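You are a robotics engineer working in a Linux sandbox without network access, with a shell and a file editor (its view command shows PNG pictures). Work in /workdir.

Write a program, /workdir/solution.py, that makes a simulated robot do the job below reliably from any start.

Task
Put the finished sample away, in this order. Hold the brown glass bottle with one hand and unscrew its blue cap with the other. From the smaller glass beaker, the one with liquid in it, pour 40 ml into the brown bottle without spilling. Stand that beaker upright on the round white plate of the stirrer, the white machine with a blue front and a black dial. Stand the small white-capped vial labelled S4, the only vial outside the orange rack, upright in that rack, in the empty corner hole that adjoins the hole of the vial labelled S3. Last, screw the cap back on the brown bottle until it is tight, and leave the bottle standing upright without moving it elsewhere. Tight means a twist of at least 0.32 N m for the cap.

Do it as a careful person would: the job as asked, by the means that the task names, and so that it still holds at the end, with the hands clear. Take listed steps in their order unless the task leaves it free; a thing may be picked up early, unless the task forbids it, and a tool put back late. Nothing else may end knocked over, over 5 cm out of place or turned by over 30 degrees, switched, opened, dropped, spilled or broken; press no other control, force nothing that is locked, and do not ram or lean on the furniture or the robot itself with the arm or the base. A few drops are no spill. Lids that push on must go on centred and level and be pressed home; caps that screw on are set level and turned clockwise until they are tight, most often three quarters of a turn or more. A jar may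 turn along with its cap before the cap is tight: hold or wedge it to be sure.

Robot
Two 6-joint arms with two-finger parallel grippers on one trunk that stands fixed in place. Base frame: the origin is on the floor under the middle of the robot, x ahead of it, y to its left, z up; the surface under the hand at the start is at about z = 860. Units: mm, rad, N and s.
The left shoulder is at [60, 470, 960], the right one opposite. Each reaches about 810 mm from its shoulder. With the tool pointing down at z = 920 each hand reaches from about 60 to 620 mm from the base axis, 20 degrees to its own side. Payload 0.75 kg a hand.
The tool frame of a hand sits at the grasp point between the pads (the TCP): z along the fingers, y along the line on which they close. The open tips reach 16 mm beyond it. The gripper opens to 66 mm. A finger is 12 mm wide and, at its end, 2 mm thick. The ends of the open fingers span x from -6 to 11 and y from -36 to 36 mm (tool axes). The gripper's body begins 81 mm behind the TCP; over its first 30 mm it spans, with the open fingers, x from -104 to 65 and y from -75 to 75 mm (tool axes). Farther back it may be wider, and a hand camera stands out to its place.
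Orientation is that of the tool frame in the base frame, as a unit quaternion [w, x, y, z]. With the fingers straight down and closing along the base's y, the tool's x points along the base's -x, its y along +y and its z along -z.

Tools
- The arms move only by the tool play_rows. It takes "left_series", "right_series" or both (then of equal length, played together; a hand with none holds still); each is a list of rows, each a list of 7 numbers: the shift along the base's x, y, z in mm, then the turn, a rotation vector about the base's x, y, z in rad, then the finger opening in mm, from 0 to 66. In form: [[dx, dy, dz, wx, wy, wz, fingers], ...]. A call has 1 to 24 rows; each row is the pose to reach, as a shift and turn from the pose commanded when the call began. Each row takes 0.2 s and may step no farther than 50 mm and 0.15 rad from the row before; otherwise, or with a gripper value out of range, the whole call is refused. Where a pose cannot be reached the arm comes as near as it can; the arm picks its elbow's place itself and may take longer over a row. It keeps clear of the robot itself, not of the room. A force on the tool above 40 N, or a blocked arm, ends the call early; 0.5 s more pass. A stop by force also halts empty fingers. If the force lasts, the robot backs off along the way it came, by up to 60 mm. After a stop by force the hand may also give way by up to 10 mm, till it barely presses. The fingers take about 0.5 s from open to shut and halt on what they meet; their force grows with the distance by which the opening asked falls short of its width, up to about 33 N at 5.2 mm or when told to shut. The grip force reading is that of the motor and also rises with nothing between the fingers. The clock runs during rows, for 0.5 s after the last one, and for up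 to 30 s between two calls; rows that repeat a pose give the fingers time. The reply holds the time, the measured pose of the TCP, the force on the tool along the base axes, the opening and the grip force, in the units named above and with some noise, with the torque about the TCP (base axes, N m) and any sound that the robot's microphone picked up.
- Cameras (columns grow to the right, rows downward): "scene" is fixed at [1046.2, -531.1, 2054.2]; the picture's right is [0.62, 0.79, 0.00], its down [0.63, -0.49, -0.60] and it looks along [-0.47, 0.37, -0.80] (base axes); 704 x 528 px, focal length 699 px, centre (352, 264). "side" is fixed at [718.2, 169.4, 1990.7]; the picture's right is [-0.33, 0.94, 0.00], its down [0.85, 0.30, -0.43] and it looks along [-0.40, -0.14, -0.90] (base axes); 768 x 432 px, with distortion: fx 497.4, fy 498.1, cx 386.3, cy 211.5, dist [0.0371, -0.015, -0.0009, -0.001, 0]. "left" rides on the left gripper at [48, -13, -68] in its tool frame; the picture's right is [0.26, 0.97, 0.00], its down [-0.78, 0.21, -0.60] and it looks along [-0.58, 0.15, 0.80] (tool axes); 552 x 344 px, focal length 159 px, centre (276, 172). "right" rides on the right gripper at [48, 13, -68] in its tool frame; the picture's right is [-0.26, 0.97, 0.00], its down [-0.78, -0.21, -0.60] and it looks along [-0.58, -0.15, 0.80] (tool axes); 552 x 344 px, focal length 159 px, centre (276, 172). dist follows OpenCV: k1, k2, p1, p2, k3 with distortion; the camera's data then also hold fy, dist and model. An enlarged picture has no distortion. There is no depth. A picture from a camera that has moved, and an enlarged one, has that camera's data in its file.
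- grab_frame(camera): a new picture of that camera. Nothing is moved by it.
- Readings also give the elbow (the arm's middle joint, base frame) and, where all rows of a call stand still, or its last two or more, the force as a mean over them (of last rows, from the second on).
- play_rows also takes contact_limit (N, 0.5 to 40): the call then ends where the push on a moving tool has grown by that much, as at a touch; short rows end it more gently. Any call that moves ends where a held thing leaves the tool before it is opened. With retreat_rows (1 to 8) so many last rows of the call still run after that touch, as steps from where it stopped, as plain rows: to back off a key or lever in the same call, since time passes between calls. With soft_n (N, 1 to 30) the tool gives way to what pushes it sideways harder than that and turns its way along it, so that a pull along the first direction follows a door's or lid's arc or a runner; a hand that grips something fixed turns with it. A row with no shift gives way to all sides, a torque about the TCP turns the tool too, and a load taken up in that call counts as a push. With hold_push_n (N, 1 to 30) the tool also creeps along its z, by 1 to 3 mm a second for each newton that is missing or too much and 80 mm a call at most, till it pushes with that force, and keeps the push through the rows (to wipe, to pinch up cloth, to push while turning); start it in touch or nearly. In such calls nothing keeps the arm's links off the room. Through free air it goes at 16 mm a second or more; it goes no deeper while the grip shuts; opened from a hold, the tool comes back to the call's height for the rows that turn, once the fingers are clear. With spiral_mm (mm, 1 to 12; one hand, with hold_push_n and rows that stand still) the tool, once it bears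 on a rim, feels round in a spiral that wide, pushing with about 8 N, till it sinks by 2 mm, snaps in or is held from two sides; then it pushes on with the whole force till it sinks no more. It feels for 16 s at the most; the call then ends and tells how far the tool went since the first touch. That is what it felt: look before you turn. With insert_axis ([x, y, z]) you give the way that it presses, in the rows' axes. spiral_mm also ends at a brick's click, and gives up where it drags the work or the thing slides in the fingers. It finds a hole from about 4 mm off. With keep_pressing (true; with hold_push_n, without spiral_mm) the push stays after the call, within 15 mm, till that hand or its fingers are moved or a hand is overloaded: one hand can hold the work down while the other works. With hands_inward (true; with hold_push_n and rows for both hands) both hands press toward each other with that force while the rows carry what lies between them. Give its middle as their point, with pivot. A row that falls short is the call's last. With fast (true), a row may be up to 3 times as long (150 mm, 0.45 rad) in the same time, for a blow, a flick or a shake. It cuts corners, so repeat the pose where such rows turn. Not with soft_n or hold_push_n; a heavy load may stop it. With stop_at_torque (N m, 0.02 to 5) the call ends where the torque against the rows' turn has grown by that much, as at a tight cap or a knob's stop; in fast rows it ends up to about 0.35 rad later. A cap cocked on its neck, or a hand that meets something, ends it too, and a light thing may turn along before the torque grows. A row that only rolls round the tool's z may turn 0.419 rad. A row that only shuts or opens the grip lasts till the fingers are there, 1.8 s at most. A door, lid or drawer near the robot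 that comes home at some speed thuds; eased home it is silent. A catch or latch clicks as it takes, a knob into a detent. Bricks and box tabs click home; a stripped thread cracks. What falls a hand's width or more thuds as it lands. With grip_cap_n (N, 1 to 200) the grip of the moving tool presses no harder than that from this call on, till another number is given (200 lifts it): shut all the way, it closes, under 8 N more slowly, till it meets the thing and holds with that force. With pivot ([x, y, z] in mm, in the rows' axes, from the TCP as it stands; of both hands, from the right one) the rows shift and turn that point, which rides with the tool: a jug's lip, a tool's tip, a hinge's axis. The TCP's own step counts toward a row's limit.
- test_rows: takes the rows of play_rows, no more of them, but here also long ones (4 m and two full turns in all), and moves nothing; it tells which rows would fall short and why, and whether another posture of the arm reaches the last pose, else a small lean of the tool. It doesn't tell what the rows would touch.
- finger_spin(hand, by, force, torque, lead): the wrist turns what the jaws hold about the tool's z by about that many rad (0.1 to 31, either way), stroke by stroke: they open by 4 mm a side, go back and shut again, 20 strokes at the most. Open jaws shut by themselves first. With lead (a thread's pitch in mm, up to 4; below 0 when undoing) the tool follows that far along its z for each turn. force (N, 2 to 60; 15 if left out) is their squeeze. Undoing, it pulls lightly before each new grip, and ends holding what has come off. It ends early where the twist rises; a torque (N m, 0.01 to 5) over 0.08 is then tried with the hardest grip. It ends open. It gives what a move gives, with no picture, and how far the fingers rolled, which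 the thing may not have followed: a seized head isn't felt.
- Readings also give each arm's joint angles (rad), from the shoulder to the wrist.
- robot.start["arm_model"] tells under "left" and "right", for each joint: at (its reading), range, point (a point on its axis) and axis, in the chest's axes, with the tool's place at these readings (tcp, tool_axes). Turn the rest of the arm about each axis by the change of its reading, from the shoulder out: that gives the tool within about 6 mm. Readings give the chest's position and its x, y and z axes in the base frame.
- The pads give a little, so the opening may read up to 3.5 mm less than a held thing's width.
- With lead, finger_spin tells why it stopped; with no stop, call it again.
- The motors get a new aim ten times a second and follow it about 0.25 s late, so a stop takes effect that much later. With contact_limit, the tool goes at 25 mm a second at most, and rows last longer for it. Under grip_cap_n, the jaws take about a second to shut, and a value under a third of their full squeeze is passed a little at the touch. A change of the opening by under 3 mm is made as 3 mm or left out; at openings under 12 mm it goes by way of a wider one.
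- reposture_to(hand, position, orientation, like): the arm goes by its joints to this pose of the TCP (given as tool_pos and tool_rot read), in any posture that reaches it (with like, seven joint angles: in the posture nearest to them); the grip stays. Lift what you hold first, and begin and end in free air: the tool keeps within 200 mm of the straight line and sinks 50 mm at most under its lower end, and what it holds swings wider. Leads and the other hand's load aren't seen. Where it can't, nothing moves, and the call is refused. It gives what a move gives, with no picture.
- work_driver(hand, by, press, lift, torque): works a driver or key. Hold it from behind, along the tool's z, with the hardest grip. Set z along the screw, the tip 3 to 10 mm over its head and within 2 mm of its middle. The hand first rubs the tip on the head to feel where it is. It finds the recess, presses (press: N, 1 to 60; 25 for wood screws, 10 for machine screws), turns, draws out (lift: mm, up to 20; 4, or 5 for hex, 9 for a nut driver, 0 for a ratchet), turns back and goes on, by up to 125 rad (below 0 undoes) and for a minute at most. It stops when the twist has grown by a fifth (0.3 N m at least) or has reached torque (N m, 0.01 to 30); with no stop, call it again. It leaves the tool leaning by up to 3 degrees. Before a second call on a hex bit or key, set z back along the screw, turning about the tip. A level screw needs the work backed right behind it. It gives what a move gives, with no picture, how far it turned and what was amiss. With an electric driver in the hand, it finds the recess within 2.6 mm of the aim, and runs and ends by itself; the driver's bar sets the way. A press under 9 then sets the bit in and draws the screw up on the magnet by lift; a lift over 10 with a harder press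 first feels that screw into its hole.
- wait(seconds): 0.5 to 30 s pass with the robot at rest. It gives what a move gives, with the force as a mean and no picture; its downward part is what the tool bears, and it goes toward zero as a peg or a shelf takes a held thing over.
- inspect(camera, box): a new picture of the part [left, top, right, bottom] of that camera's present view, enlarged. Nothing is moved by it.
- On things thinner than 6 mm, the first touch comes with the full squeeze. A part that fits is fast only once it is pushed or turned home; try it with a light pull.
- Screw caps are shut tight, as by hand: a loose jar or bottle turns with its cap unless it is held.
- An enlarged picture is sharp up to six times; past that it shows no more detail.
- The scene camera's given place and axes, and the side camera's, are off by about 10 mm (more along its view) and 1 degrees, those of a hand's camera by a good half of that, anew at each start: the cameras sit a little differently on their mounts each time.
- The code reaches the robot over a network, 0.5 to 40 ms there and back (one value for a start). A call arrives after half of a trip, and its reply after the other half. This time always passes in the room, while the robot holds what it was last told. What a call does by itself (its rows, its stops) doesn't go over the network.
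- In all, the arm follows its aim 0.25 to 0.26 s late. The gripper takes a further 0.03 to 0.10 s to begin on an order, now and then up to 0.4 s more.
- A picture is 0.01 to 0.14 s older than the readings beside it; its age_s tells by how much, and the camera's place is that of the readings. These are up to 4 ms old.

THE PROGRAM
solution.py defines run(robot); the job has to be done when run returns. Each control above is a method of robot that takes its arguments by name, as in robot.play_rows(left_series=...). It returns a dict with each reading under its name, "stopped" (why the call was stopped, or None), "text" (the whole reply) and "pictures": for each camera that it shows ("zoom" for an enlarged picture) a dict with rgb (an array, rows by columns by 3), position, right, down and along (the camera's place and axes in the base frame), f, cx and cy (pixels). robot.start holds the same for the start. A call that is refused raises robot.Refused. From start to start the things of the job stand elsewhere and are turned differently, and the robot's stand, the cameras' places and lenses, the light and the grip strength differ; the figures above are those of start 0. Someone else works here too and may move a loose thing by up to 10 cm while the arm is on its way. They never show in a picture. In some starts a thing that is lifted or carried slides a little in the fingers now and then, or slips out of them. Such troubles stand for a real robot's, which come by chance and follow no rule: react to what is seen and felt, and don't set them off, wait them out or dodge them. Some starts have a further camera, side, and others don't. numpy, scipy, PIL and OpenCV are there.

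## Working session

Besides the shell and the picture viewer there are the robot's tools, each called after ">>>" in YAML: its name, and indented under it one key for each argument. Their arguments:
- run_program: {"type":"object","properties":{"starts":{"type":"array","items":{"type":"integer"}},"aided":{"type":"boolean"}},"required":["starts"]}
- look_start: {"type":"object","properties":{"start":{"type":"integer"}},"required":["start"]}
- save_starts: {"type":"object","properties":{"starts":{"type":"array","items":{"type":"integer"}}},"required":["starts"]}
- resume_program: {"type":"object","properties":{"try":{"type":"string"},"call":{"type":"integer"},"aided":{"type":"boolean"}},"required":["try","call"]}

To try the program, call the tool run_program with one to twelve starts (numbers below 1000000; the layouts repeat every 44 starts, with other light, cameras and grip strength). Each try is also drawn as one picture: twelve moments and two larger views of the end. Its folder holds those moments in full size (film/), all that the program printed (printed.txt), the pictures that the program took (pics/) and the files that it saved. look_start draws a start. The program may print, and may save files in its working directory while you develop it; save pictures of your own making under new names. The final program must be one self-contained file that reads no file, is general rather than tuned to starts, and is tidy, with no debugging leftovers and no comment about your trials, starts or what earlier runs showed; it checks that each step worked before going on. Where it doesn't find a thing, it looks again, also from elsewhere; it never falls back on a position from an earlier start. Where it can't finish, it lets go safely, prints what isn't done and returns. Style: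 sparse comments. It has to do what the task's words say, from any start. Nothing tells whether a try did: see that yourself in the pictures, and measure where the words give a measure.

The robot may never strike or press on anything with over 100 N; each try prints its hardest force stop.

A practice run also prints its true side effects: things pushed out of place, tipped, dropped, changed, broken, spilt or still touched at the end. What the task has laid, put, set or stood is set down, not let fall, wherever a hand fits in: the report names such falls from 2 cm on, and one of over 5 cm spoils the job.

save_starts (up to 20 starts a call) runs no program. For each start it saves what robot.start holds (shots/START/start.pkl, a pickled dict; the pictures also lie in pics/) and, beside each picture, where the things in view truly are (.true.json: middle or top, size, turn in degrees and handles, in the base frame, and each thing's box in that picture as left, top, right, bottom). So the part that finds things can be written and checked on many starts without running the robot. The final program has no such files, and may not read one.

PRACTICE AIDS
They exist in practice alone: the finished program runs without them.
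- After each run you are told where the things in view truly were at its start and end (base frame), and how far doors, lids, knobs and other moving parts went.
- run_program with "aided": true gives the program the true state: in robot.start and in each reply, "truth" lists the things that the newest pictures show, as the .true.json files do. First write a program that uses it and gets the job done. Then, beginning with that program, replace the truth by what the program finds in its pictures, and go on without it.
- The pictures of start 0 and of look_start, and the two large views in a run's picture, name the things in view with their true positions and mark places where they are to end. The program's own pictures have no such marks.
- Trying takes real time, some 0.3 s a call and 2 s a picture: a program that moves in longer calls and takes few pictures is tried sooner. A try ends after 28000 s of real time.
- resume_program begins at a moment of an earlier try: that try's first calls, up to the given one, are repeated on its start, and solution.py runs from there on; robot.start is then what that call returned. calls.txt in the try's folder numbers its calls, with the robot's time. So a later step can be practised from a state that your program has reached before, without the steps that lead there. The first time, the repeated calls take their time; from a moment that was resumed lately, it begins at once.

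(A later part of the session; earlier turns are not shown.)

```bash
cd /workdir && ls && ls src dev exp tools && wc -l src/*.py && cat src/a_core.py
```

```text
__pycache__
dev
exp
pics
runs
shots
solution.py
src
start0
tools
v
dev:
__pycache__
an1.py
an2.py
an3.py
an4.py
an5.py
an6.py
an7.py
base.py
cap1.py
dbg.py
fing.st
found.pkl
fr.pkl
fr1.py
harness.py
hw.py
inst.py
kin.py
kk.py
layouts.pkl
loc.py
n1.py
plan.py
prep.py
prog.py
src_v1
t1.py
t2.py
t3.py
t4.py
t5.py
trk.py
trk2.py
v1.py
vis.py

exp:
d1.py
e1.py
e10.py
e11.py
e12.py
e2.py
e3.py
e4.py
e5.py
e6.py
e7.py
e8.py
e9.py
f1.py
g1.py
h1.py
n1.py
n2.py

src:
a_core.py
b_survey.py
c_fit.py
d_things.py
e_hand.py
f_job.py
g_bottle.py
h_beaker.py
i_vial.py
z_run.py

tools:
build.sh
l.sh
m.py
mont.py
tab.py
tab2.py
  381 src/a_core.py
  214 src/b_survey.py
  178 src/c_fit.py
  245 src/d_things.py
  210 src/e_hand.py
  139 src/f_job.py
  289 src/g_bottle.py
  176 src/h_beaker.py
   92 src/i_vial.py
   26 src/z_run.py
 1950 total
"""Put the finished sample away: open the bottle, pour, stow beaker and vial, close the bottle.

Units are mm, rad, N and ml. The arms are first calibrated against the bench top.
"""
import copy

import cv2
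import numpy as np
from scipy.ndimage import map_coordinates
from scipy.optimize import least_squares, minimize
from scipy.spatial import cKDTree
from scipy.spatial.transform import Rotation

BENCH = 860.0
UP = np.array([0.0, 0.0, 1.0])
OPEN = 66.0


class Failed(Exception):
    """A step could not be done."""


def turn(vector):
    return Rotation.from_rotvec(vector).as_matrix()


def turn_of(matrix):
    return Rotation.from_matrix(matrix).as_rotvec()


def rot_y(a):
    c, s = np.cos(a), np.sin(a)
    return np.array([[c, 0, s], [0, 1, 0], [-s, 0, c]])


def rot_z(a):
    c, s = np.cos(a), np.sin(a)
    return np.array([[c, -s, 0], [s, c, 0], [0, 0, 1]])


def facing(heading, pitch, roll=0.0):
    """Tool axes for fingers that point along heading, pitch below level."""
    return rot_z(heading) @ rot_y(np.pi / 2 + pitch) @ rot_z(roll)


def norm(v):
    return float(np.linalg.norm(v))


def unit(v):
    return np.asarray(v, float) / norm(v)


def wrap(a):
    return (a + np.pi) % (2 * np.pi) - np.pi


def bearing(v):
    return float(np.arctan2(v[1], v[0]))


def level(a):
    return np.array([np.cos(a), np.sin(a), 0.0])


def at(xy, height):
    return np.array([xy[0], xy[1], BENCH + height])


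def apart(a, b):
    return norm(np.subtract(a[:2], b[:2]))


class View:
    """A picture with its pinhole camera."""

    def __init__(self, picture):
        self.rgb = picture['rgb']
        self.f = picture['f']
        self.centre = np.array([picture['cx'], picture['cy']], float)
        self.p = np.array(picture['position'], float)
        u, _, v = np.linalg.svd(np.array([picture[k] for k in ('right', 'down', 'along')], float).T)
        self.R = u @ v
        self.signals = {}

    def signal(self, make):
        if make not in self.signals:
            self.signals[make] = make(self.rgb)
        return self.signals[make]

    def placed(self, R, p):
        view = copy.copy(self)
        view.R, view.p = R, p
        return view

    def shifted(self, x):
        return self.placed(turn(x[3:]) @ self.R, self.p + x[:3])

    def depth(self, points):
        return (np.asarray(points, float) - self.p) @ self.R[:, 2]

    def project(self, points):
        d = (np.asarray(points, float) - self.p) @ self.R
        return self.centre + self.f * d[..., :2] / np.maximum(d[..., 2:], 1e-3)

    def ray(self, uv):
        d = (np.asarray(uv, float) - self.centre) / self.f
        return np.concatenate([d, np.ones(d.shape[:-1] + (1,))], -1) @ self.R.T

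    def hit(self, uv, height=0.0):
        d = self.ray(uv)
        return self.p + d * ((BENCH + height - self.p[2]) / d[..., 2:])

    def inside(self, uv, margin=0):
        h, w = self.rgb.shape[:2]
        return (uv[..., 0] > margin) & (uv[..., 0] < w - margin) & (uv[..., 1] > margin) & (uv[..., 1] < h - margin)

    def sample(self, image, uv):
        uv = (uv - 0.5).astype(np.float32)
        return cv2.remap(image, uv[..., 0], uv[..., 1], cv2.INTER_LINEAR, borderMode=cv2.BORDER_REPLICATE)


class Arm:
    """One arm: kinematics, calibration and moves that allow for the joints' friction."""

    UPPER, UPPER_LEAN, FORE, HAND = 305.85, 0.196, 300.0, 199.8
    JOINTS = [0, 1, 3, 4, 5, 6]
    PLAY = np.array([0.0025, 0.018, 0.008, 0.002, 0.003, 0.002])
    STIFFNESS = 1000 * np.array([100.0, 265.0, 227.0, 20.0, 37.0, 12.0])
    LEAST_BEND = 0.42
    other = None

    def __init__(self, robot, side):
        self.robot, self.side = robot, side
        start = robot.start
        model = start['arm_model'][side]
        self.base = np.add(start['chest position'], model['point'][1])
        self.sign = np.array([1.0] * 6 if side == 'right' else [-1.0, 1, 1, -1, 1, -1])
        self.limits = np.array(model['range'])[self.JOINTS].T
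        self.error = np.zeros(15)
        self.camera_error, self.camera_spread = np.zeros(6), np.array([5, 5, 6, 0.008, 0.008, 0.008])
        self.grip = OPEN
        self.read(start)
        self.aim, self.push = self.q, np.zeros(6)
        R, p = self.forward(self.q)
        camera = View(start['pictures'][side])
        self.mount = R.T @ camera.R, R.T @ (camera.p - p)
        self.frame = camera.rgb.shape[1::-1], camera.f, camera.centre

    def chain(self, q):
        waist = rot_z(q[0])
        elbow = self.base + (waist @ rot_y(q[1] + self.UPPER_LEAN))[:, 2] * self.UPPER
        fore = waist @ rot_y(q[1] + q[2])
        wrist = elbow + fore[:, 2] * self.FORE
        rolled = fore @ rot_z(q[3])
        R = rolled @ rot_y(q[4]) @ rot_z(q[5])
        axes = np.array([UP, waist[:, 1], waist[:, 1], fore[:, 2], rolled[:, 1], R[:, 2]])
        return R, wrist + R[:, 2] * self.HAND, axes, np.array([self.base, self.base, elbow, wrist, wrist, wrist])

    def forward(self, q):
        return self.chain(q)[:2]

    def jacobian(self, q):
        _, p, axes, points = self.chain(q)
        return np.vstack([np.cross(axes, p - points).T, axes.T])

    def levers(self, q):
        """How far upper arm, forearm and hand stand out from the shoulder's plumb line, each up to 1."""
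        R, _, axes, _ = self.chain(q)
        out = np.cross(R[:, 2], -UP)
        return np.sin(q[1] + self.UPPER_LEAN), np.sin(q[1] + q[2]), axes @ out

    def sag(self, q):
        upper, fore, hand = self.levers(q)
        return 1e-3 * np.array([0, 18 * upper + 13 * fore + 5 * hand[1], 4 * fore + 2 * hand[2], 0, 5 * hand[4], 0])

    def offsets(self, q, error=None):
        e = self.error if error is None else error
        upper, fore, hand = self.levers(q)
        return e[:6] + [0, e[12] * (upper + 0.7 * fore), e[13] * fore, e[14] * hand[3], e[14] * hand[4], 0]

    def pose(self, q=None, error=None):
        """True axes and place of the tool at these joint readings."""
        q = self.q if q is None else q
        return self.forward(q + self.offsets(q, error))

    def eye(self, q=None, error=None):
        e = self.error if error is None else error
        R, p = self.pose(q, e)
        return R @ turn(e[9:12]) @ self.mount[0], p + R @ (self.mount[1] + e[6:9])

    def balls(self, q):
        """Balls (x, y, z, radius) that roughly cover the arm."""
        R, p, _, joints = self.chain(q)
        nodes = np.c_[[self.base - 100 * UP, self.base, joints[2], joints[3], p - 130 * R[:, 2], p - 90 * R[:, 2], p],
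                      [60, 50, 40, 40, 40, 75, 20]]
        return np.vstack([np.linspace(a, b, n) for a, b, n in zip(nodes, nodes[1:], (2, 7, 7, 2, 1, 4))])

    def hides(self, eye, points, q=None):
        """Which points the arm hides from an eye."""
        balls = self.balls(self.q if q is None else q)
        rays = np.reshape(points, (-1, 3)) - eye
        length = np.linalg.norm(rays, axis=1, keepdims=True)
        along = rays / length @ (balls[:, :3] - eye).T
        return np.any((((balls[:, :3] - eye) ** 2).sum(1) - along ** 2 < balls[:, 3] ** 2) & (along < length), axis=1)

    def stretch(self, q):
        return norm(self.chain(q)[3][3] - self.base)

    def solve(self, R, p, near=None):
        """Joint readings that truly put the tool at this pose, or None."""
        w = p - R[:, 2] * self.HAND - self.base
        out = np.hypot(w[0], w[1])
        c = (w @ w - self.UPPER ** 2 - self.FORE ** 2) / (2 * self.UPPER * self.FORE)
        if not -1 < c < np.cos(self.LEAST_BEND - self.UPPER_LEAN):
            return None
        bend = np.arccos(c)
        lean = np.arctan2(out, w[2]) - np.arctan2(self.FORE * np.sin(bend), self.UPPER + self.FORE * np.cos(bend))
        M = (rot_z(bearing(w)) @ rot_y(lean + bend)).T @ R
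        found = []
        for s in (1, -1):
            q = np.array([bearing(w), lean - self.UPPER_LEAN, bend + self.UPPER_LEAN, np.arctan2(s * M[1, 2], s * M[0, 2]),
                          s * np.arccos(np.clip(M[2, 2], -1, 1)), np.arctan2(s * M[2, 1], -s * M[2, 0])])
            q -= self.offsets(q - self.offsets(q))
            if np.all(q > self.limits[0] + 0.03) and np.all(q < self.limits[1] - 0.03):
                found.append(q)
        return min(found, key=lambda q: abs(q[3]) if near is None else np.abs(q - near).sum(), default=None)

    def read(self, reply):
        self.reply = reply
        self.width = reply[self.side + '_grip_width']
        q = np.array(reply[self.side + '_joint angles'])[self.JOINTS] * self.sign
        _, p, axes, points = self.chain(q)
        at_elbow = np.zeros((3, 6))
        at_elbow[:, :2] = np.cross(axes[:2], points[2] - self.base).T
        A = np.vstack([self.jacobian(q)[:3] / 0.15, at_elbow / 0.15, np.eye(6) / 6e-4])
        b = np.r_[(reply[self.side + '_tool_pos'] - p) / 0.15, (reply[self.side + '_elbow'] - points[2]) / 0.15, np.zeros(6)]
        self.q = q + np.linalg.lstsq(A, b, rcond=None)[0]

    def call(self, tool, **arguments):
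        reply = getattr(self.robot, tool)(**arguments)
        for arm in (self, self.other):
            arm.read(reply)
        return reply

    @property
    def lag(self):
        """How far the motors' aim leads the joints: what friction can explain, and any push asked for."""
        return self.push + np.clip(self.aim - self.push - self.q, -self.PLAY, self.PLAY)

    def play(self, aims, grip=None, **options):
        """Send motor aims (joint space) as rows; gives why it stopped, or None."""
        self.grip = self.grip if grip is None else float(np.clip(grip, 0, OPEN))
        while len(aims):
            last = self.q + self.lag
            R0, p0 = Ra, pa = self.forward(last - self.sag(last))
            rows = []
            while len(aims) and len(rows) < 24:
                share = 1.0
                while True:
                    aim = last + share * (aims[0] - last)
                    R, p = self.forward(aim - self.sag(aim))
                    if norm(p - pa) < 48 and norm(turn_of(R @ Ra.T)) < 0.145:
                        break
                    share *= 0.7
                aims = aims[1:] if share == 1 else aims
                last, Ra, pa = aim, R, p
                rows.append([float(v) for v in (*(p - p0), *turn_of(R @ R0.T), self.grip)])
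            stop = self.call('play_rows', **{self.side + '_series': rows}, **options)['stopped']
            self.aim = last
            if stop:
                self.aim, self.push = self.q + self.sag(self.q), np.zeros(6)
                return stop
        return None

    def give(self):
        """How far the tool yields upward, in mm for each newton."""
        return float(self.jacobian(self.q)[2] ** 2 @ (1 / self.STIFFNESS))

    def press(self, force):
        """Keep bearing down with this force on what the tool rests on."""
        push = -force * self.jacobian(self.q)[2] / self.STIFFNESS
        if not self.play([self.q + self.lag + s * (push - self.push) for s in (0.3, 0.6, 0.85, 1)]):
            self.push = push

    def follow(self, path, rest=0, **options):
        """Pass through joint readings, one a row, leading each joint by its friction."""
        aims, lag, last = [], self.lag, self.q
        for q in path:
            lag = np.clip(lag + 6 * (q - last), -self.PLAY, self.PLAY)
            aims.append(q + lag)
            last = q
        return self.play(aims + aims[-1:] * rest, **options)

    @staticmethod
    def eased(rows):
        """Shares of a way that takes this many rows at full speed, with a soft start and stop."""
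        n = int(np.ceil(rows)) + (3 if rows > 1 else 1)
        k = np.arange(n)
        speed = np.minimum(1, np.minimum((k + 1) / 2.5, (n - k - 0.5) / 3))
        return np.cumsum(speed) / speed.sum()

    def swing(self, goal, speed=180.0, **options):
        """Go to joint readings by the joints."""
        poses = [self.forward(self.q + s * (goal - self.q)) for s in np.linspace(0, 1, 9)]
        way = max(max(norm(b[1] - a[1]), 300 * norm(turn_of(b[0] @ a[0].T))) for a, b in zip(poses, poses[1:])) * 8
        way = max(way, 150 * np.abs(goal - self.q).max())
        return self.follow([self.q + s * (goal - self.q) for s in self.eased(way / (0.2 * speed))], **options)

    def trace(self, poses, q=None):
        """Joint readings along true poses, or None where one is out of reach."""
        path = []
        for R, p in poses:
            q = self.solve(R, p, q)
            if q is None:
                return None
            path.append(q)
        return path

    def line(self, R, p, speed=100.0, **options):
        """Go straight to a true pose."""
        R0, p0 = self.pose()
        w = turn_of(R @ R0.T)
        way = max(norm(p - p0), 200 * norm(w))
        path = self.trace([(turn(s * w) @ R0, p0 + s * (p - p0)) for s in self.eased(way / (0.2 * speed))], self.q)
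        if path is None or np.abs(np.diff([self.q] + path, axis=0)).max() > 0.5:
            goal = self.solve(R, p, self.q)
            if goal is None:
                raise Failed(f'the {self.side} hand does not reach {np.round(p)}')
            return self.swing(goal, speed, **options)
        return self.follow(path, **options)

    def nudge(self, R, p, slack, tilt, point):
        """Bring a point of the tool to its place at this pose. Shoulder and elbow stick, so they move only if they must."""
        Rn, pn = self.pose()
        J = self.jacobian(self.q + self.offsets(self.q))
        J[:3] += np.cross(J[3:].T, Rn @ point).T
        scale = np.r_[slack, [tilt] * 3]
        A, b = J / scale[:, None], np.r_[p + R @ point - pn - Rn @ point, turn_of(R @ Rn.T)] / scale
        for free in ([0, 3, 4, 5], [0, 2, 3, 4, 5], [0, 1, 3, 4, 5], list(range(6))):
            step = np.zeros(6)
            step[free] = np.linalg.solve(A[:, free].T @ A[:, free] + 100 * np.eye(len(free)), A[:, free].T @ b)
            if norm(b - A @ step) < 0.8:
                break
        lag = np.where(np.abs(step) > 4e-4, np.sign(step) * self.PLAY, self.lag)
        lag[1:3] = np.where(step[1:3] == 0, 0.3 * self.lag[1:3], lag[1:3])
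        first, last = self.q + 0.3 * self.lag + 0.7 * lag, self.q + step + lag
        return self.play([first + s * (last - first) for s in (0, 0.3, 0.55, 0.75, 0.9, 1, 1)])

    def settle(self, R, p, across=0.7, height=2.0, tilt=0.02, point=np.zeros(3), tries=6):
        """Correct the rest error of a point of the tool."""
        for _ in range(tries):
            Rn, pn = self.pose()
            miss = p + R @ point - pn - Rn @ point
            if norm(miss[:2]) < across and abs(miss[2]) < height and norm(turn_of(R @ Rn.T)) < tilt:
                return True
            self.nudge(R, p, [across / 3, across / 3, height], tilt, point)
        return False

    def fingers(self, width, rest=1, **options):
        return self.play([self.q + self.lag] * (1 + rest), grip=width, **options)

    def look(self, target=None, radius=None):
        """A picture from the hand, enlarged round a target if one is given."""
        (w, h), f, centre = self.frame
        R, p = self.eye()
        box = [0, 0, w, h] if target is None else box_round((target - p) @ R, radius, f, centre, w, h)
        view = View(self.robot.inspect(camera=self.side, box=box)['pictures']['zoom']).placed(R, p)
        view.q = self.q.copy()
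        return view


def box_round(d, radius, f, centre, w, h):
    """Part of a w by h picture that shows a ball at d (camera axes)."""
    if d[2] < 20:
        return [0, 0, w, h]
    uv = centre + f * d[:2] / d[2]
    half_h = float(np.clip(radius * f * norm(d) / d[2] ** 2, h / 12, h / 2))
    half = np.array([half_h * w / h, half_h])
    uv = np.clip(uv, half, [w, h] - half)
    return [int(round(v)) for v in (*(uv - half), *(uv + half))]
```

```bash
cd /workdir && cat src/e_hand.py src/f_job.py
```

```text
class Slipped(Failed):
    """What a hand held has left it."""


def block(xs, ys, zs, step=14):
    grid = np.stack(np.meshgrid(*[np.linspace(a, b, 2 + int(abs(b - a) / step)) for a, b in (xs, ys, zs)]), -1).reshape(-1, 3)
    return grid[np.any((grid == grid.min(0)) | (grid == grid.max(0)), axis=1)]


class Hand(Arm):
    """An arm with its shape, what it holds, and moves that keep clear of the things around."""

    BODY = np.vstack([block((31, 65), (-30, 30), (-85, -51)), block((-104, -25), (-22, 22), (-125, -81)),
                      block((-22, 22), (-75, 75), (-111, -81)), block((-30, 30), (-30, 30), (-215, -111), 25)])
    FINGER = np.array([(x, y, 16 - d) for d in (0, 7, 14, 22, 30, 40, 52, 65, 80)
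                       for x in np.linspace(-1 - 0.36 * min(d, 60), 8.5 + 0.33 * min(d, 65), 3)
                       for y in (0.1 * d, 3 + 0.42 * min(d, 55))])

    def __init__(self, robot, side, things):
        super().__init__(robot, side)
        self.things = things
        self.load = self.seat = self.first_seat = self.load_width = self.home = None

    def cloud(self, q, width=None):
        """Points on hand, forearm and load."""
        R, p, _, joints = self.chain(q + self.offsets(q))
        finger = self.FINGER + [0, (self.width if width is None else width) / 2, 0]
        points = [self.BODY, finger, finger * [1, -1, 1]]
        if self.load:
            radius, height = self.load.outline[-1]
            points.append(self.seat[1] + np.vstack([ring(radius, 0, 12), ring(radius, height, 12)]) @ self.seat[0].T)
        fore = np.linspace(joints[2], joints[3], 8)[:, None] + 32 * np.vstack([np.eye(3), -np.eye(3)])
        return np.vstack([p + np.vstack(points) @ R.T, fore.reshape(-1, 3)])

    def beside(self, q, width):
        """This hand for planning, with the other one at these joint readings."""
        hand = copy.copy(self)
        hand.other = copy.copy(self.other)
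        hand.other.q, hand.other.width = q, width
        return hand

    def room(self, path, skip=(), width=None):
        """Least distance to the bench, the things on it and the other hand along joint readings."""
        points = np.vstack([self.cloud(q, width) for q in path])
        gaps = [thing.gap(points) for thing in self.things if thing.place is not None and thing is not self.load and thing not in skip]
        other = cKDTree(self.other.cloud(self.other.q)).query(points, distance_upper_bound=60)[0].min()
        return min(*gaps, other - 5, points[:, 2].min() - BENCH + 8, 50)

    def cost(self, poses, skip=(), width=None):
        """What lack of room and of reach at these poses counts for."""
        path = self.trace(poses)
        room = 0 if path is None else self.room(path, skip, width)
        if room < 3:
            return np.inf
        return 0.1 * max(0, 20 - room) + 0.2 * max(0, 10 - room) + 0.04 * max(0, max(map(self.stretch, path)) - 570)

    def cheapest(self, options, skip=(), width=None):
        """Of (cost, poses, ...) the cheapest, with its whole cost."""
        found, least = None, np.inf
        for option in sorted(options, key=lambda option: option[0]):
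            if option[0] >= least:
                break
            cost = option[0] + self.cost(option[1], skip, width)
            if cost < least:
                found, least = option, cost
        if found is None:
            raise Failed(f'the {self.side} hand has no room or reach')
        return least, *found[1:]

    def best(self, options, skip=(), width=None):
        return self.cheapest(options, skip, width)[1:]

    def play(self, aims, grip=None, **options):
        stop = super().play(aims, grip, **options)
        if self.load and self.grip == 0 and (self.width < self.load_width - 8 or 'left the' in (stop or '')):
            thing, self.load = self.load, None
            thing.place = at(self.pose()[1], 0)
            raise Slipped(f'the {thing.name} slipped from the {self.side} hand')
        return stop

    def raised(self, q, lift, stretch=575):
        """Joint readings with the tool higher, drawn back as far as its reach needs."""
        R, p = self.pose(q)
        for back in np.arange(0, 200, 10):
            higher = self.solve(R, p + lift * UP - back * level(q[0]), q)
            if higher is not None and self.stretch(higher) < max(stretch, self.stretch(q) + 2):
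                return higher
        return q

    def rise(self, height=200):
        """Go up, at first as straight as the arm can."""
        for most, stretch, speed in ((32, 596, 60), (np.inf, 575, 120)):
            lift = min(most, BENCH + height - self.pose()[1][2])
            if lift > 8:
                self.reach(*self.pose(self.raised(self.q, lift, stretch)), speed)

    def travel(self, goal, speed=180.0):
        """Go to joint readings, over whatever is in the way."""
        if goal is None or self.room([goal]) < -3:
            raise Failed(f'the {self.side} hand has no room or reach')
        for _ in range(3):
            wanted = min(30, self.room([self.q]) - 2, self.room([goal]) - 2)
            routes = []
            for first, last in ((0, 0), (60, 0), (0, 60), (60, 60), (130, 60), (60, 130), (130, 130), (200, 200)):
                stops = [self.raised(q, lift) for q, lift in ((self.q, first), (goal, last)) if lift] + [goal]
                path = np.vstack([np.linspace(a, b, 3 + int(12 * np.abs(b - a).max())) for a, b in zip([self.q] + stops, stops)])
                routes.append((self.room(path), stops))
                if routes[-1][0] >= wanted:
                    break
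            room, stops = max(routes, key=lambda route: route[0])
            if room < min(wanted, 8):
                raise Failed(f'the {self.side} hand finds no free way')
            if not any(self.swing(q, speed, rest=int(q is goal)) for q in stops) and np.abs(self.q - goal).max() < 0.1:
                return
        raise Failed(f'the {self.side} arm is held up')

    def go(self, R, p, speed=180.0):
        self.travel(self.solve(R, p), speed)

    def reach(self, R, p, speed=60.0):
        """A straight move that has to arrive."""
        for _ in range(2):
            if not self.line(R, p, speed) and norm(self.pose()[1] - p) < 12:
                return
        raise Failed(f'the {self.side} hand is held up')

    def along(self, poses, **options):
        """Pass through true poses, one a row."""
        path = self.trace(poses, self.q)
        if path is None:
            raise Failed(f'the {self.side} hand does not reach so far')
        return self.follow(path, **options)

    def shut(self, name, least, most):
        self.fingers(0, rest=2)
        if not least < self.width < most:
            width = self.width
            self.fingers(OPEN)
            raise Failed(f'the fingers shut to {width:.0f} mm on the {name}')

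    def take(self, thing, heading, height, foot=None):
        """Note how an upright thing sits in the shut fingers, which hold it at this height."""
        foot = thing.place if foot is None else foot
        R, p = self.pose()
        up = unit(R.T @ UP * [1, 0, 1])
        middle = R.T @ (foot + height * UP - p) * [1, 0, 1]
        ahead = R.T @ level(heading)
        ahead = unit(ahead - up * (ahead @ up))
        self.load, self.load_width, self.home = thing, self.width, (heading, foot)
        self.seat = self.first_seat = np.column_stack([ahead, np.cross(up, ahead), up]), middle - height * up

    def carried(self):
        """Axes and foot of the load."""
        R, p = self.pose()
        return R @ self.seat[0], p + R @ self.seat[1]

    def carrying(self, axes, foot):
        """The tool's pose that gives the load these axes and this foot."""
        R = axes @ self.seat[0].T
        return R, foot - R @ self.seat[1]

    def review(self, limit=np.inf):
        """Measure how the load sits now; gives how far it has slid since it was taken, which may not pass the limit."""
        view, (R, p) = self.look(), self.pose()
        self.seat = self.load.follow(view.placed(R.T @ view.R, R.T @ (view.p - p)), *self.seat)
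        axes, foot = (now - first for now, first in zip(self.seat, self.first_seat))
        slid = max(norm(foot), norm(foot + self.load.outline[-1][1] * axes[:, 2]))
        if slid > limit:
            raise Failed(f'the {self.load.name} has slid in the fingers')
        return slid

    def hover(self, axes, foot, across, height=2.5, tries=6):
        """Bring the load to rest with these axes at this foot."""
        return self.settle(*self.carrying(axes, foot), across, height, point=self.seat[1], tries=tries)

    def ease(self, axes, foot):
        """Move the load up or down in steps, till it is at this foot or held up; gives the way that is left."""
        height = self.carried()[1][2]
        way, stuck, strain = np.sign(foot[2] - height), 0.0, np.zeros(6)
        for _ in range(30):
            if way * (foot[2] - height) < 1.5:
                break
            self.nudge(*self.carrying(axes, np.r_[foot[:2], height + 3 * way]), [0.25, 0.25, 1.0], 0.03, self.seat[1])
            moved = way * (self.carried()[1][2] - height)
            height += way * moved
            stuck, strain = (0.0, 0.0) if moved > 2 else (stuck + 3 - moved, strain + self.aim - self.q - self.lag)
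            if stuck > 2.5 + 2 * self.give():
                self.play([self.q + self.lag - s * strain for s in (0.5, 1)])
                self.aim = self.q
                break
        return way * (foot[2] - height)

    def put(self, heading, foot):
        """Set the load down and open the fingers."""
        axes = rot_z(heading)
        self.review()
        self.reach(*self.carrying(axes, foot + 12 * UP))
        self.hover(axes, foot + 10 * UP, across=2.0, height=3.0, tries=3)
        self.ease(axes, foot - 15 * UP)
        self.let_go()

    def let_go(self, opening=OPEN):
        if self.load:
            self.load.place, self.load = self.carried()[1], None
        if self.push.any():
            self.press(0)
        self.play([self.q + 0.3 * self.lag])
        self.fingers(opening, rest=2)


class Job:
    """The bench, the two hands and the ways of finding things that all steps share."""

    def __init__(self, robot):
        self.robot = robot
        self.things = Bottle(), Cap(), Beaker(), Vial(), Rack(), Plate()
        self.bottle, self.cap, self.beaker, self.vial, self.rack, self.plate = self.things
        self.left, self.right = self.hands = Hand(robot, 'left', self.things), Hand(robot, 'right', self.things)
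        self.left.other, self.right.other = self.right, self.left
        self.bench = Bench(robot, self.hands)

    def pictures(self, hand, stops):
        views = []
        for q in stops:
            if q is not None and hand.room([q]) > 25:
                hand.travel(q, speed=220)
                views.append(hand.look())
        return views

    def rest(self, hand):
        """Lift a hand and draw it back to its own side."""
        hand.rise()
        heading = -0.15 * np.sign(hand.base[1])
        hand.go(facing(heading, 1.2), at(hand.base + 260 * level(heading), 290), speed=220)

    def survey(self):
        for hand in self.hands:
            hand.travel(self.bench.parking(hand), speed=220)
        self.bench.draw()
        taken = []
        for hand in (self.right, self.left):
            views = self.pictures(hand, self.bench.tour(hand))
            self.rest(hand)
            if not self.bench.calibrate(hand, views):
                raise Failed(f'the {hand.side} arm could not be calibrated')
            taken += [(hand, view) for view in views]
        views = [view.placed(*hand.eye(view.q)) for hand, view in taken] + [self.bench.overview]
        plane = Plane((240, -600), (880, 420))
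        for thing, hand in ((self.rack, self.left), (self.plate, self.right), (self.bottle, self.right),
                            (self.beaker, self.right), (self.vial, self.left)):
            if not thing.search(plane, views, self.others(thing)):
                self.search(hand, thing)
                self.rest(hand)

    def others(self, thing):
        return [other for other in self.things if other is not thing and other.place is not None]

    def search(self, hand, thing):
        """Look for a thing from above: round its last place, then all over the bench."""
        hand.rise()
        if thing.place is not None:
            toward = bearing(thing.place - hand.base)
            spots = [at(thing.place - back * level(toward + swerve), 240) for back, swerve in ((170, -0.6), (90, 0), (170, 0.6))]
            views = self.pictures(hand, [hand.solve(facing(bearing(thing.place - p), 1.1), p) for p in spots])
            views.append(self.bench.zoom(thing.middle(), 170))
            if thing.search(Plane(thing.place[:2] - 200, thing.place[:2] + 200), views, self.others(thing)):
                return
        views = self.pictures(hand, self.bench.tour(hand))
        self.rest(hand)
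        if not thing.search(Plane((240, -600), (880, 420)), views + [self.bench.mosaic()], self.others(thing)):
            raise Failed(f'the {thing.name} is not to be found')

    @staticmethod
    def viewpoint(hand, thing, height=200):
        """A pose from which a hand looks down at a thing from before it."""
        toward = bearing(thing.place - hand.base)
        options = [(back / 100, [(facing(toward, 0.9), at(thing.place - back * level(toward), height))]) for back in range(70, 300, 20)]
        return hand.best(options)[0][0]

    def inspect(self, hand, thing, plan):
        """Measure a thing from the viewpoints of a plan; if it is not there, find it and plan anew."""
        for _ in range(3):
            viewpoints, *rest = plan()
            views = []
            for R, p in viewpoints:
                hand.go(R, p)
                views.append(hand.look(thing.middle(), thing.size()))
                if not thing.confirm(views[-1]):
                    break
            else:
                return views, *rest
            self.search(hand, thing)
        raise Failed(f'the {thing.name} does not show clearly')

    def look_at(self, hand, thing):
        self.inspect(hand, thing, lambda: ([self.viewpoint(hand, thing)],))

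    def verify(self, hand, thing, foot, within):
        """Make sure that a thing stands at this foot; if it is not seen there, look for it on the bench."""
        height = foot[2] - BENCH
        thing.place = at(thing.place, height)

        def seen(look):
            return thing.confirm(look(thing.middle(), thing.size() + 20), height) and apart(thing.place, foot) < within

        there = seen(hand.look)
        if not there:
            hand.rise()
            hand.go(*self.viewpoint(hand, thing, height + 150))
            there = seen(hand.look)
        self.rest(hand)
        if not there and not seen(self.bench.zoom):
            self.search(hand, thing)
            raise Failed(f'the {thing.name} is not in its place')

    def set_aside(self, hand):
        """Stand the load where it was taken from the bench, or else on a free spot near the front."""
        thing, (heading, home) = hand.load, hand.home
        spots = [(0.0, heading, home)] if home[2] < BENCH + 10 else []
        for x in self.rack.place[0] - np.array([230, 200, 170]):
            for y in np.sign(hand.base[1]) * np.arange(160, 560, 30):
                spot = at((x, y), 0)
                nearest = min(other.gap(spot[None]) for other in self.others(thing))
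                way = apart(spot, self.beaker.place - 110 * level(bearing(self.beaker.place - hand.base)))
                cost = 3 + max(0, 130 - nearest) / 20 + max(0, 120 - way) / 20 + apart(spot, home) / 500
                spots.append((cost, heading + bearing(spot - hand.base) - bearing(home - hand.base), spot))
        poses, heading, spot = hand.best([(cost, [hand.carrying(rot_z(a), p + h * UP) for h in (50, 10)], a, p) for cost, a, p in spots])
        hand.go(*poses[0], speed=140)
        hand.put(heading, spot)
        hand.rise(110)

    def withdraw(self):
        """Set down what is carried, let go and draw both hands back; tells whether that went well."""
        clear = True
        for hand in sorted(self.hands, key=lambda hand: hand.push.any()):
            try:
                if hand.load:
                    hand.rise(hand.pose()[1][2] - BENCH + 32)
                    self.set_aside(hand)
                elif hand.grip == 0 and hand.width > 10:
                    hand.let_go(hand.width + 11)
                self.rest(hand)
                hand.fingers(OPEN, rest=0)
            except (Failed, self.robot.Refused) as trouble:
                print(f'While withdrawing: {trouble}.')
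                clear = False
        return clear
```

```bash
cd /workdir && cat src/g_bottle.py
```

```text
class CapWork:
    """One hand holds the bottle by its shoulder, the other works the cap."""

    HOLD, GRIP, HOVER, LOOSELY = 102.0, 143.0, 144.0, 56.0

    def __init__(self, job):
        self.job, self.bottle, self.cap = job, job.bottle, job.cap
        self.holder = self.turner = self.pitch = self.ends = self.offset = None
        self.screwed = 0.0

    def strokes(self, hand):
        """The steepest pitch of a hand that allows long strokes, and the headings at their ends."""
        top = at(self.bottle.place, self.GRIP)
        toward = bearing(top - hand.base)
        for pitch in np.pi / 2 - np.array([0.0, 0.2, 0.35, 0.5, 0.62, 0.75]):
            longest, run = [], []
            for heading in toward + (np.arange(-2.9, 2.95, 0.1) if pitch > 1.5 else np.arange(-1.0, 1.05, 0.05)):
                q = hand.solve(facing(heading, pitch), top)
                free = q is not None and hand.stretch(q) < 580 and hand.room([q], [self.bottle], self.LOOSELY) > 2
                run = run + [heading] if free else []
                longest = max(longest, run, key=len)
            if longest and longest[-1] - longest[0] > 1.05:
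                middle, half = (longest[0] + longest[-1]) / 2, min((longest[-1] - longest[0]) / 2, 1.35)
                q = hand.solve(facing(middle, pitch), top + 32 * UP)
                if q is not None and hand.stretch(q) < 586:
                    return pitch, (middle - half, middle + half)
        raise Failed('the cap is out of reach')

    def picks(self, hand, pitch):
        """Ways for a hand to take the cap from the bench, with their costs."""
        place = self.cap.place
        for swerve in np.arange(-2.8, 2.9, 0.2) if pitch > 1.5 else np.arange(-0.8, 0.9, 0.2):
            heading = bearing(place - hand.base) + swerve
            yield abs(swerve) / 2, [(facing(heading, pitch), at(place, h)) for h in (75, 45, 22)], heading

    def plan(self, holder):
        """Cost, first pose, and the other hand's strokes of the best way for this hand to reach round the bottle."""
        place, ways = self.bottle.place, []
        for swerve in np.arange(-0.9, 0.95, 0.15):
            for pitch in (0.0, 0.15, 0.3, 0.4):
                R = facing(bearing(place - holder.base) + swerve, pitch)
                poses = [(R, at(place, self.HOLD + 3) - s * R[:, 2]) for s in (75, 50, 25, 4)]
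                ways.append((0.7 * abs(swerve) + 2 * pitch + holder.cost(poses, [self.bottle], OPEN), poses))
        best = np.inf, None, None
        for cost, poses in sorted(ways, key=lambda way: way[0])[:20]:
            if cost >= best[0]:
                break
            try:
                turner = holder.other.beside(holder.solve(*poses[-1]), 57)
                pitch, ends = self.strokes(turner)
                if self.cap.place is not None:
                    turner.best(self.picks(turner, pitch), [self.cap], OPEN)
            except Failed:
                continue
            cost += 3 * (np.pi / 2 - pitch) + 0.7 * (2.7 - ends[1] + ends[0])
            if cost < best[0]:
                best = cost, poses[0], (pitch, ends)
        return best

    def plan_hold(self):
        _, pose, strokes = self.plan(self.holder)
        if pose is None:
            raise Failed('the hands cannot both reach the bottle')
        return [self.job.viewpoint(self.holder, self.bottle), pose], pose[0], *strokes

    def hold(self):
        for hand in self.job.hands:
            self.job.rest(hand)
        hand = self.holder = min(self.job.hands, key=lambda hand: self.plan(hand)[0])
        self.turner = hand.other
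        hand.fingers(OPEN, rest=0)
        _, R, self.pitch, self.ends = self.job.inspect(hand, self.bottle, self.plan_hold)
        p = self.bottle.place + self.HOLD * UP - 4 * R[:, 2]
        hand.settle(R, p + 3 * UP - 66 * R[:, 2], across=2.0, tries=3)
        hand.reach(R, p + 3 * UP, speed=45)
        hand.settle(R, p, across=1.0, height=1.5, tries=4)
        hand.shut(self.bottle.name, 44, 65)
        self.mark(self.bottle.place)
        self.clasp(57)

    def clasp(self, least):
        """Have the holding hand low on the bottle's shoulder, which the opening tells, and bearing down."""
        hand, axis = self.holder, self.axis(0)
        for _ in range(3):
            if hand.width > least:
                self.mark(axis)
                return None if hand.push.any() else hand.press(12)
            R, p = hand.pose()
            p -= (60 - hand.width) / 1.3 * UP
            hand.let_go()
            hand.settle(R, p, across=1.0, height=1.2, tries=4)
            hand.shut(self.bottle.name, 44, 65)
        raise Failed('the hand gets no hold on the bottle')

    def mark(self, place):
        self.offset = place - self.holder.pose()[1]

    def axis(self, height):
        """A point on the bottle's axis, which goes along with the holding hand."""
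        return at(self.holder.pose()[1] + self.offset, height)

    def release(self):
        hand = self.holder
        self.bottle.place = self.axis(0)
        hand.let_go()
        R, p = hand.pose()
        hand.reach(R, p - 70 * R[:, 2] + 8 * UP)
        self.job.rest(hand)

    def stroke(self, by, **options):
        """Turn the hand about the cap's axis, anticlockwise from above."""
        hand = self.turner
        R, p = hand.pose()
        axis = R @ facing(0, self.pitch)[2]
        rows = int(np.ceil(abs(by) / (0.13 if self.pitch > 1.5 else 0.07)))
        return hand.along([(turn(s * by * axis) @ R, p) for s in np.arange(1, rows + 1) / rows], **options)

    def heading(self):
        """Where in its stroke the turning hand is."""
        middle = np.mean(self.ends)
        return middle + wrap(bearing(self.turner.pose()[0][:, 1]) - np.pi / 2 - middle)

    def regain(self, heading):
        """Open the turning hand and bring it round the cap to this heading."""
        hand = self.turner
        if hand.grip != self.LOOSELY:
            hand.let_go(self.LOOSELY)
        for _ in range(3):
            if abs(heading - self.heading()) < 0.1:
                return
            self.stroke(heading - self.heading())
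        raise Failed('the hand does not get round the cap')

    def grip(self, heading):
        """Take the cap anew at this heading."""
        self.regain(heading)
        self.turner.settle(facing(heading, self.pitch), self.axis(self.GRIP), across=0.9, height=1.5, tries=4)
        self.turner.shut(self.cap.name, 42, 49)
        self.clasp(53)

    def come_down(self):
        """Put the turning hand's open fingers round the cap on the bottle."""
        hand, R = self.turner, facing(np.mean(self.ends), self.pitch)
        hand.fingers(self.LOOSELY, rest=0)
        hand.go(R, self.axis(self.GRIP + 32))
        if not self.bottle.confirm(hand.look(self.bottle.middle(), self.bottle.size())):
            raise Failed('the cap does not show from above')
        self.mark(self.bottle.place)
        hand.settle(R, self.axis(self.GRIP + 22), across=1.5, height=4, tries=3)
        hand.reach(R, self.axis(self.GRIP), speed=35)

    def unscrew(self):
        """Turn the cap till it follows a light pull, lift it off and stand it aside."""
        hand, middle = self.turner, np.mean(self.ends)
        turned = 0.0
        for enough in (8.0, 11.0, 15.0):
            while turned < enough:
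                self.grip(self.ends[0])
                start = self.heading()
                self.stroke(self.ends[1] - start)
                turned += max(self.heading() - start, 0.5)
            self.grip(middle)
            hand.take(self.cap, middle, 15, self.axis(Cap.LOOSE))
            if hand.ease(rot_z(middle), self.axis(Cap.LOOSE + 13)) < 4:
                self.bottle.wear_cap(False)
                hand.reach(*hand.carrying(rot_z(middle), self.axis(Cap.LOOSE + 32)), speed=35)
                return self.job.set_aside(hand)
            hand.load = None
        raise Failed('the cap does not come off')

    def capped(self):
        """See that the bottle stands, and whether it wears its cap."""
        self.job.look_at(self.job.right, self.bottle)
        if self.bottle.capped:
            self.cap.place = None
        return self.bottle.capped

    def open(self):
        if self.bottle.capped:
            self.hold()
            self.come_down()
            self.unscrew()
            self.job.rest(self.turner)
            self.release()
        if self.capped():
            raise Failed('the cap is still on the bottle')

    def plan_pick(self):
        poses, heading = self.turner.best(self.picks(self.turner, self.pitch), [self.cap], OPEN)
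        return poses[:1], heading

    def pick_cap(self):
        hand = self.turner
        hand.fingers(OPEN, rest=0)
        _, heading = self.job.inspect(hand, self.cap, self.plan_pick)
        R, p = facing(heading, self.pitch), self.cap.place + 22 * UP
        hand.reach(R, p, speed=40)
        hand.settle(R, p, across=1.0, height=1.3)
        hand.shut(self.cap.name, 42, 49)
        self.cap.confirm(hand.look(self.cap.middle(), 35))
        hand.take(self.cap, heading, 15)
        hand.reach(R, p + 40 * UP)
        hand.review(10)

    def sight_neck(self):
        neck, _, share = fit([self.holder.look(self.axis(125), 35)], Bottle.NECK, self.axis(0),
                             spread=(4, 4, 4, 1e-5, 1e-5, 1e-5), reaches=(6, 3, 1.5, 1.0))
        if share[0] < 0.4:
            raise Failed("the bottle's neck does not show")
        self.mark(neck)

    def sight_cap(self, height):
        return Cap.from_below(self.holder.look(self.axis(138), 45), self.axis(height))

    def centre(self, axes):
        """Bring the cap over the neck as the holding hand's camera sees them; gives its foot."""
        hand, foot = self.turner, self.axis(self.HOVER)
        hand.review(12)
        for _ in range(5):
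            hand.hover(axes, foot, across=0.6)
            miss = self.axis(0) - at(self.sight_cap(self.HOVER)[0], 0)
            foot = at(hand.carried()[1] + miss, self.HOVER)
            if norm(miss) < 0.8:
                break
        return foot

    def refit(self):
        """Set the cap level on the neck."""
        hand, axes = self.turner, rot_z(np.mean(self.ends))
        self.pick_cap()
        self.sight_neck()
        hand.go(*hand.carrying(axes, self.axis(self.HOVER + 10)))
        for shift in (0, 1.5, -1.5, 0):
            foot = self.centre(axes) + shift * level(bearing(self.holder.pose()[0][:, 2]))
            if hand.ease(axes, at(foot, Cap.LOOSE - 8)) < 16:
                self.mark(hand.carried()[1])
                hand.let_go(self.LOOSELY)
                self.cap.place, self.screwed = None, 0.0
                return self.bottle.wear_cap(True)
            hand.ease(axes, foot)
        raise Failed('the cap does not go over the neck')

    def twist(self):
        """The torque on the cap, from the part of the reading that the last joint gives."""
        hand = self.turner
        return abs(hand.pose()[0][:, 2] @ hand.reply[hand.side + '_ft_torque']) / np.sin(self.pitch)

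    def firm(self):
        """Turn on in small steps; tells whether the twist gets well past what tight and the joint's friction come to."""
        twists = []
        while len(twists) < 12 and self.heading() > self.ends[0] - 0.1:
            self.stroke(-0.06)
            twists.append(self.twist())
            if self.turner.width > 42 and (twists[-1] > 0.75 or sum(twist > 0.6 for twist in twists) > 3):
                return True
        return False

    def tighten(self):
        limit = self.screwed + 14
        while self.screwed < limit:
            self.grip(self.ends[1])
            start = self.heading()
            tight = self.stroke(self.ends[0] - start, stop_at_torque=0.3) and self.firm()
            self.screwed += max(start - self.heading(), 0.7)
            if tight:
                return
        raise Failed('the cap does not get tight')

    def close(self):
        job = self.job
        if not self.capped():
            job.look_at(min(job.hands, key=lambda hand: apart(hand.base, self.cap.place)), self.cap)
        self.hold()
        if self.bottle.capped:
            self.come_down()
        else:
            self.refit()
        self.tighten()
        self.regain(np.mean(self.ends))
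        if self.screwed < 3.5 or self.sight_cap(Cap.SEATED)[1] > 0.12:
            self.unscrew()
            raise Failed('the cap sat askew')
        job.rest(self.turner)
        self.release()
        if not self.capped():
            raise Failed('the cap is not on the bottle')
        job.rest(job.right)
```

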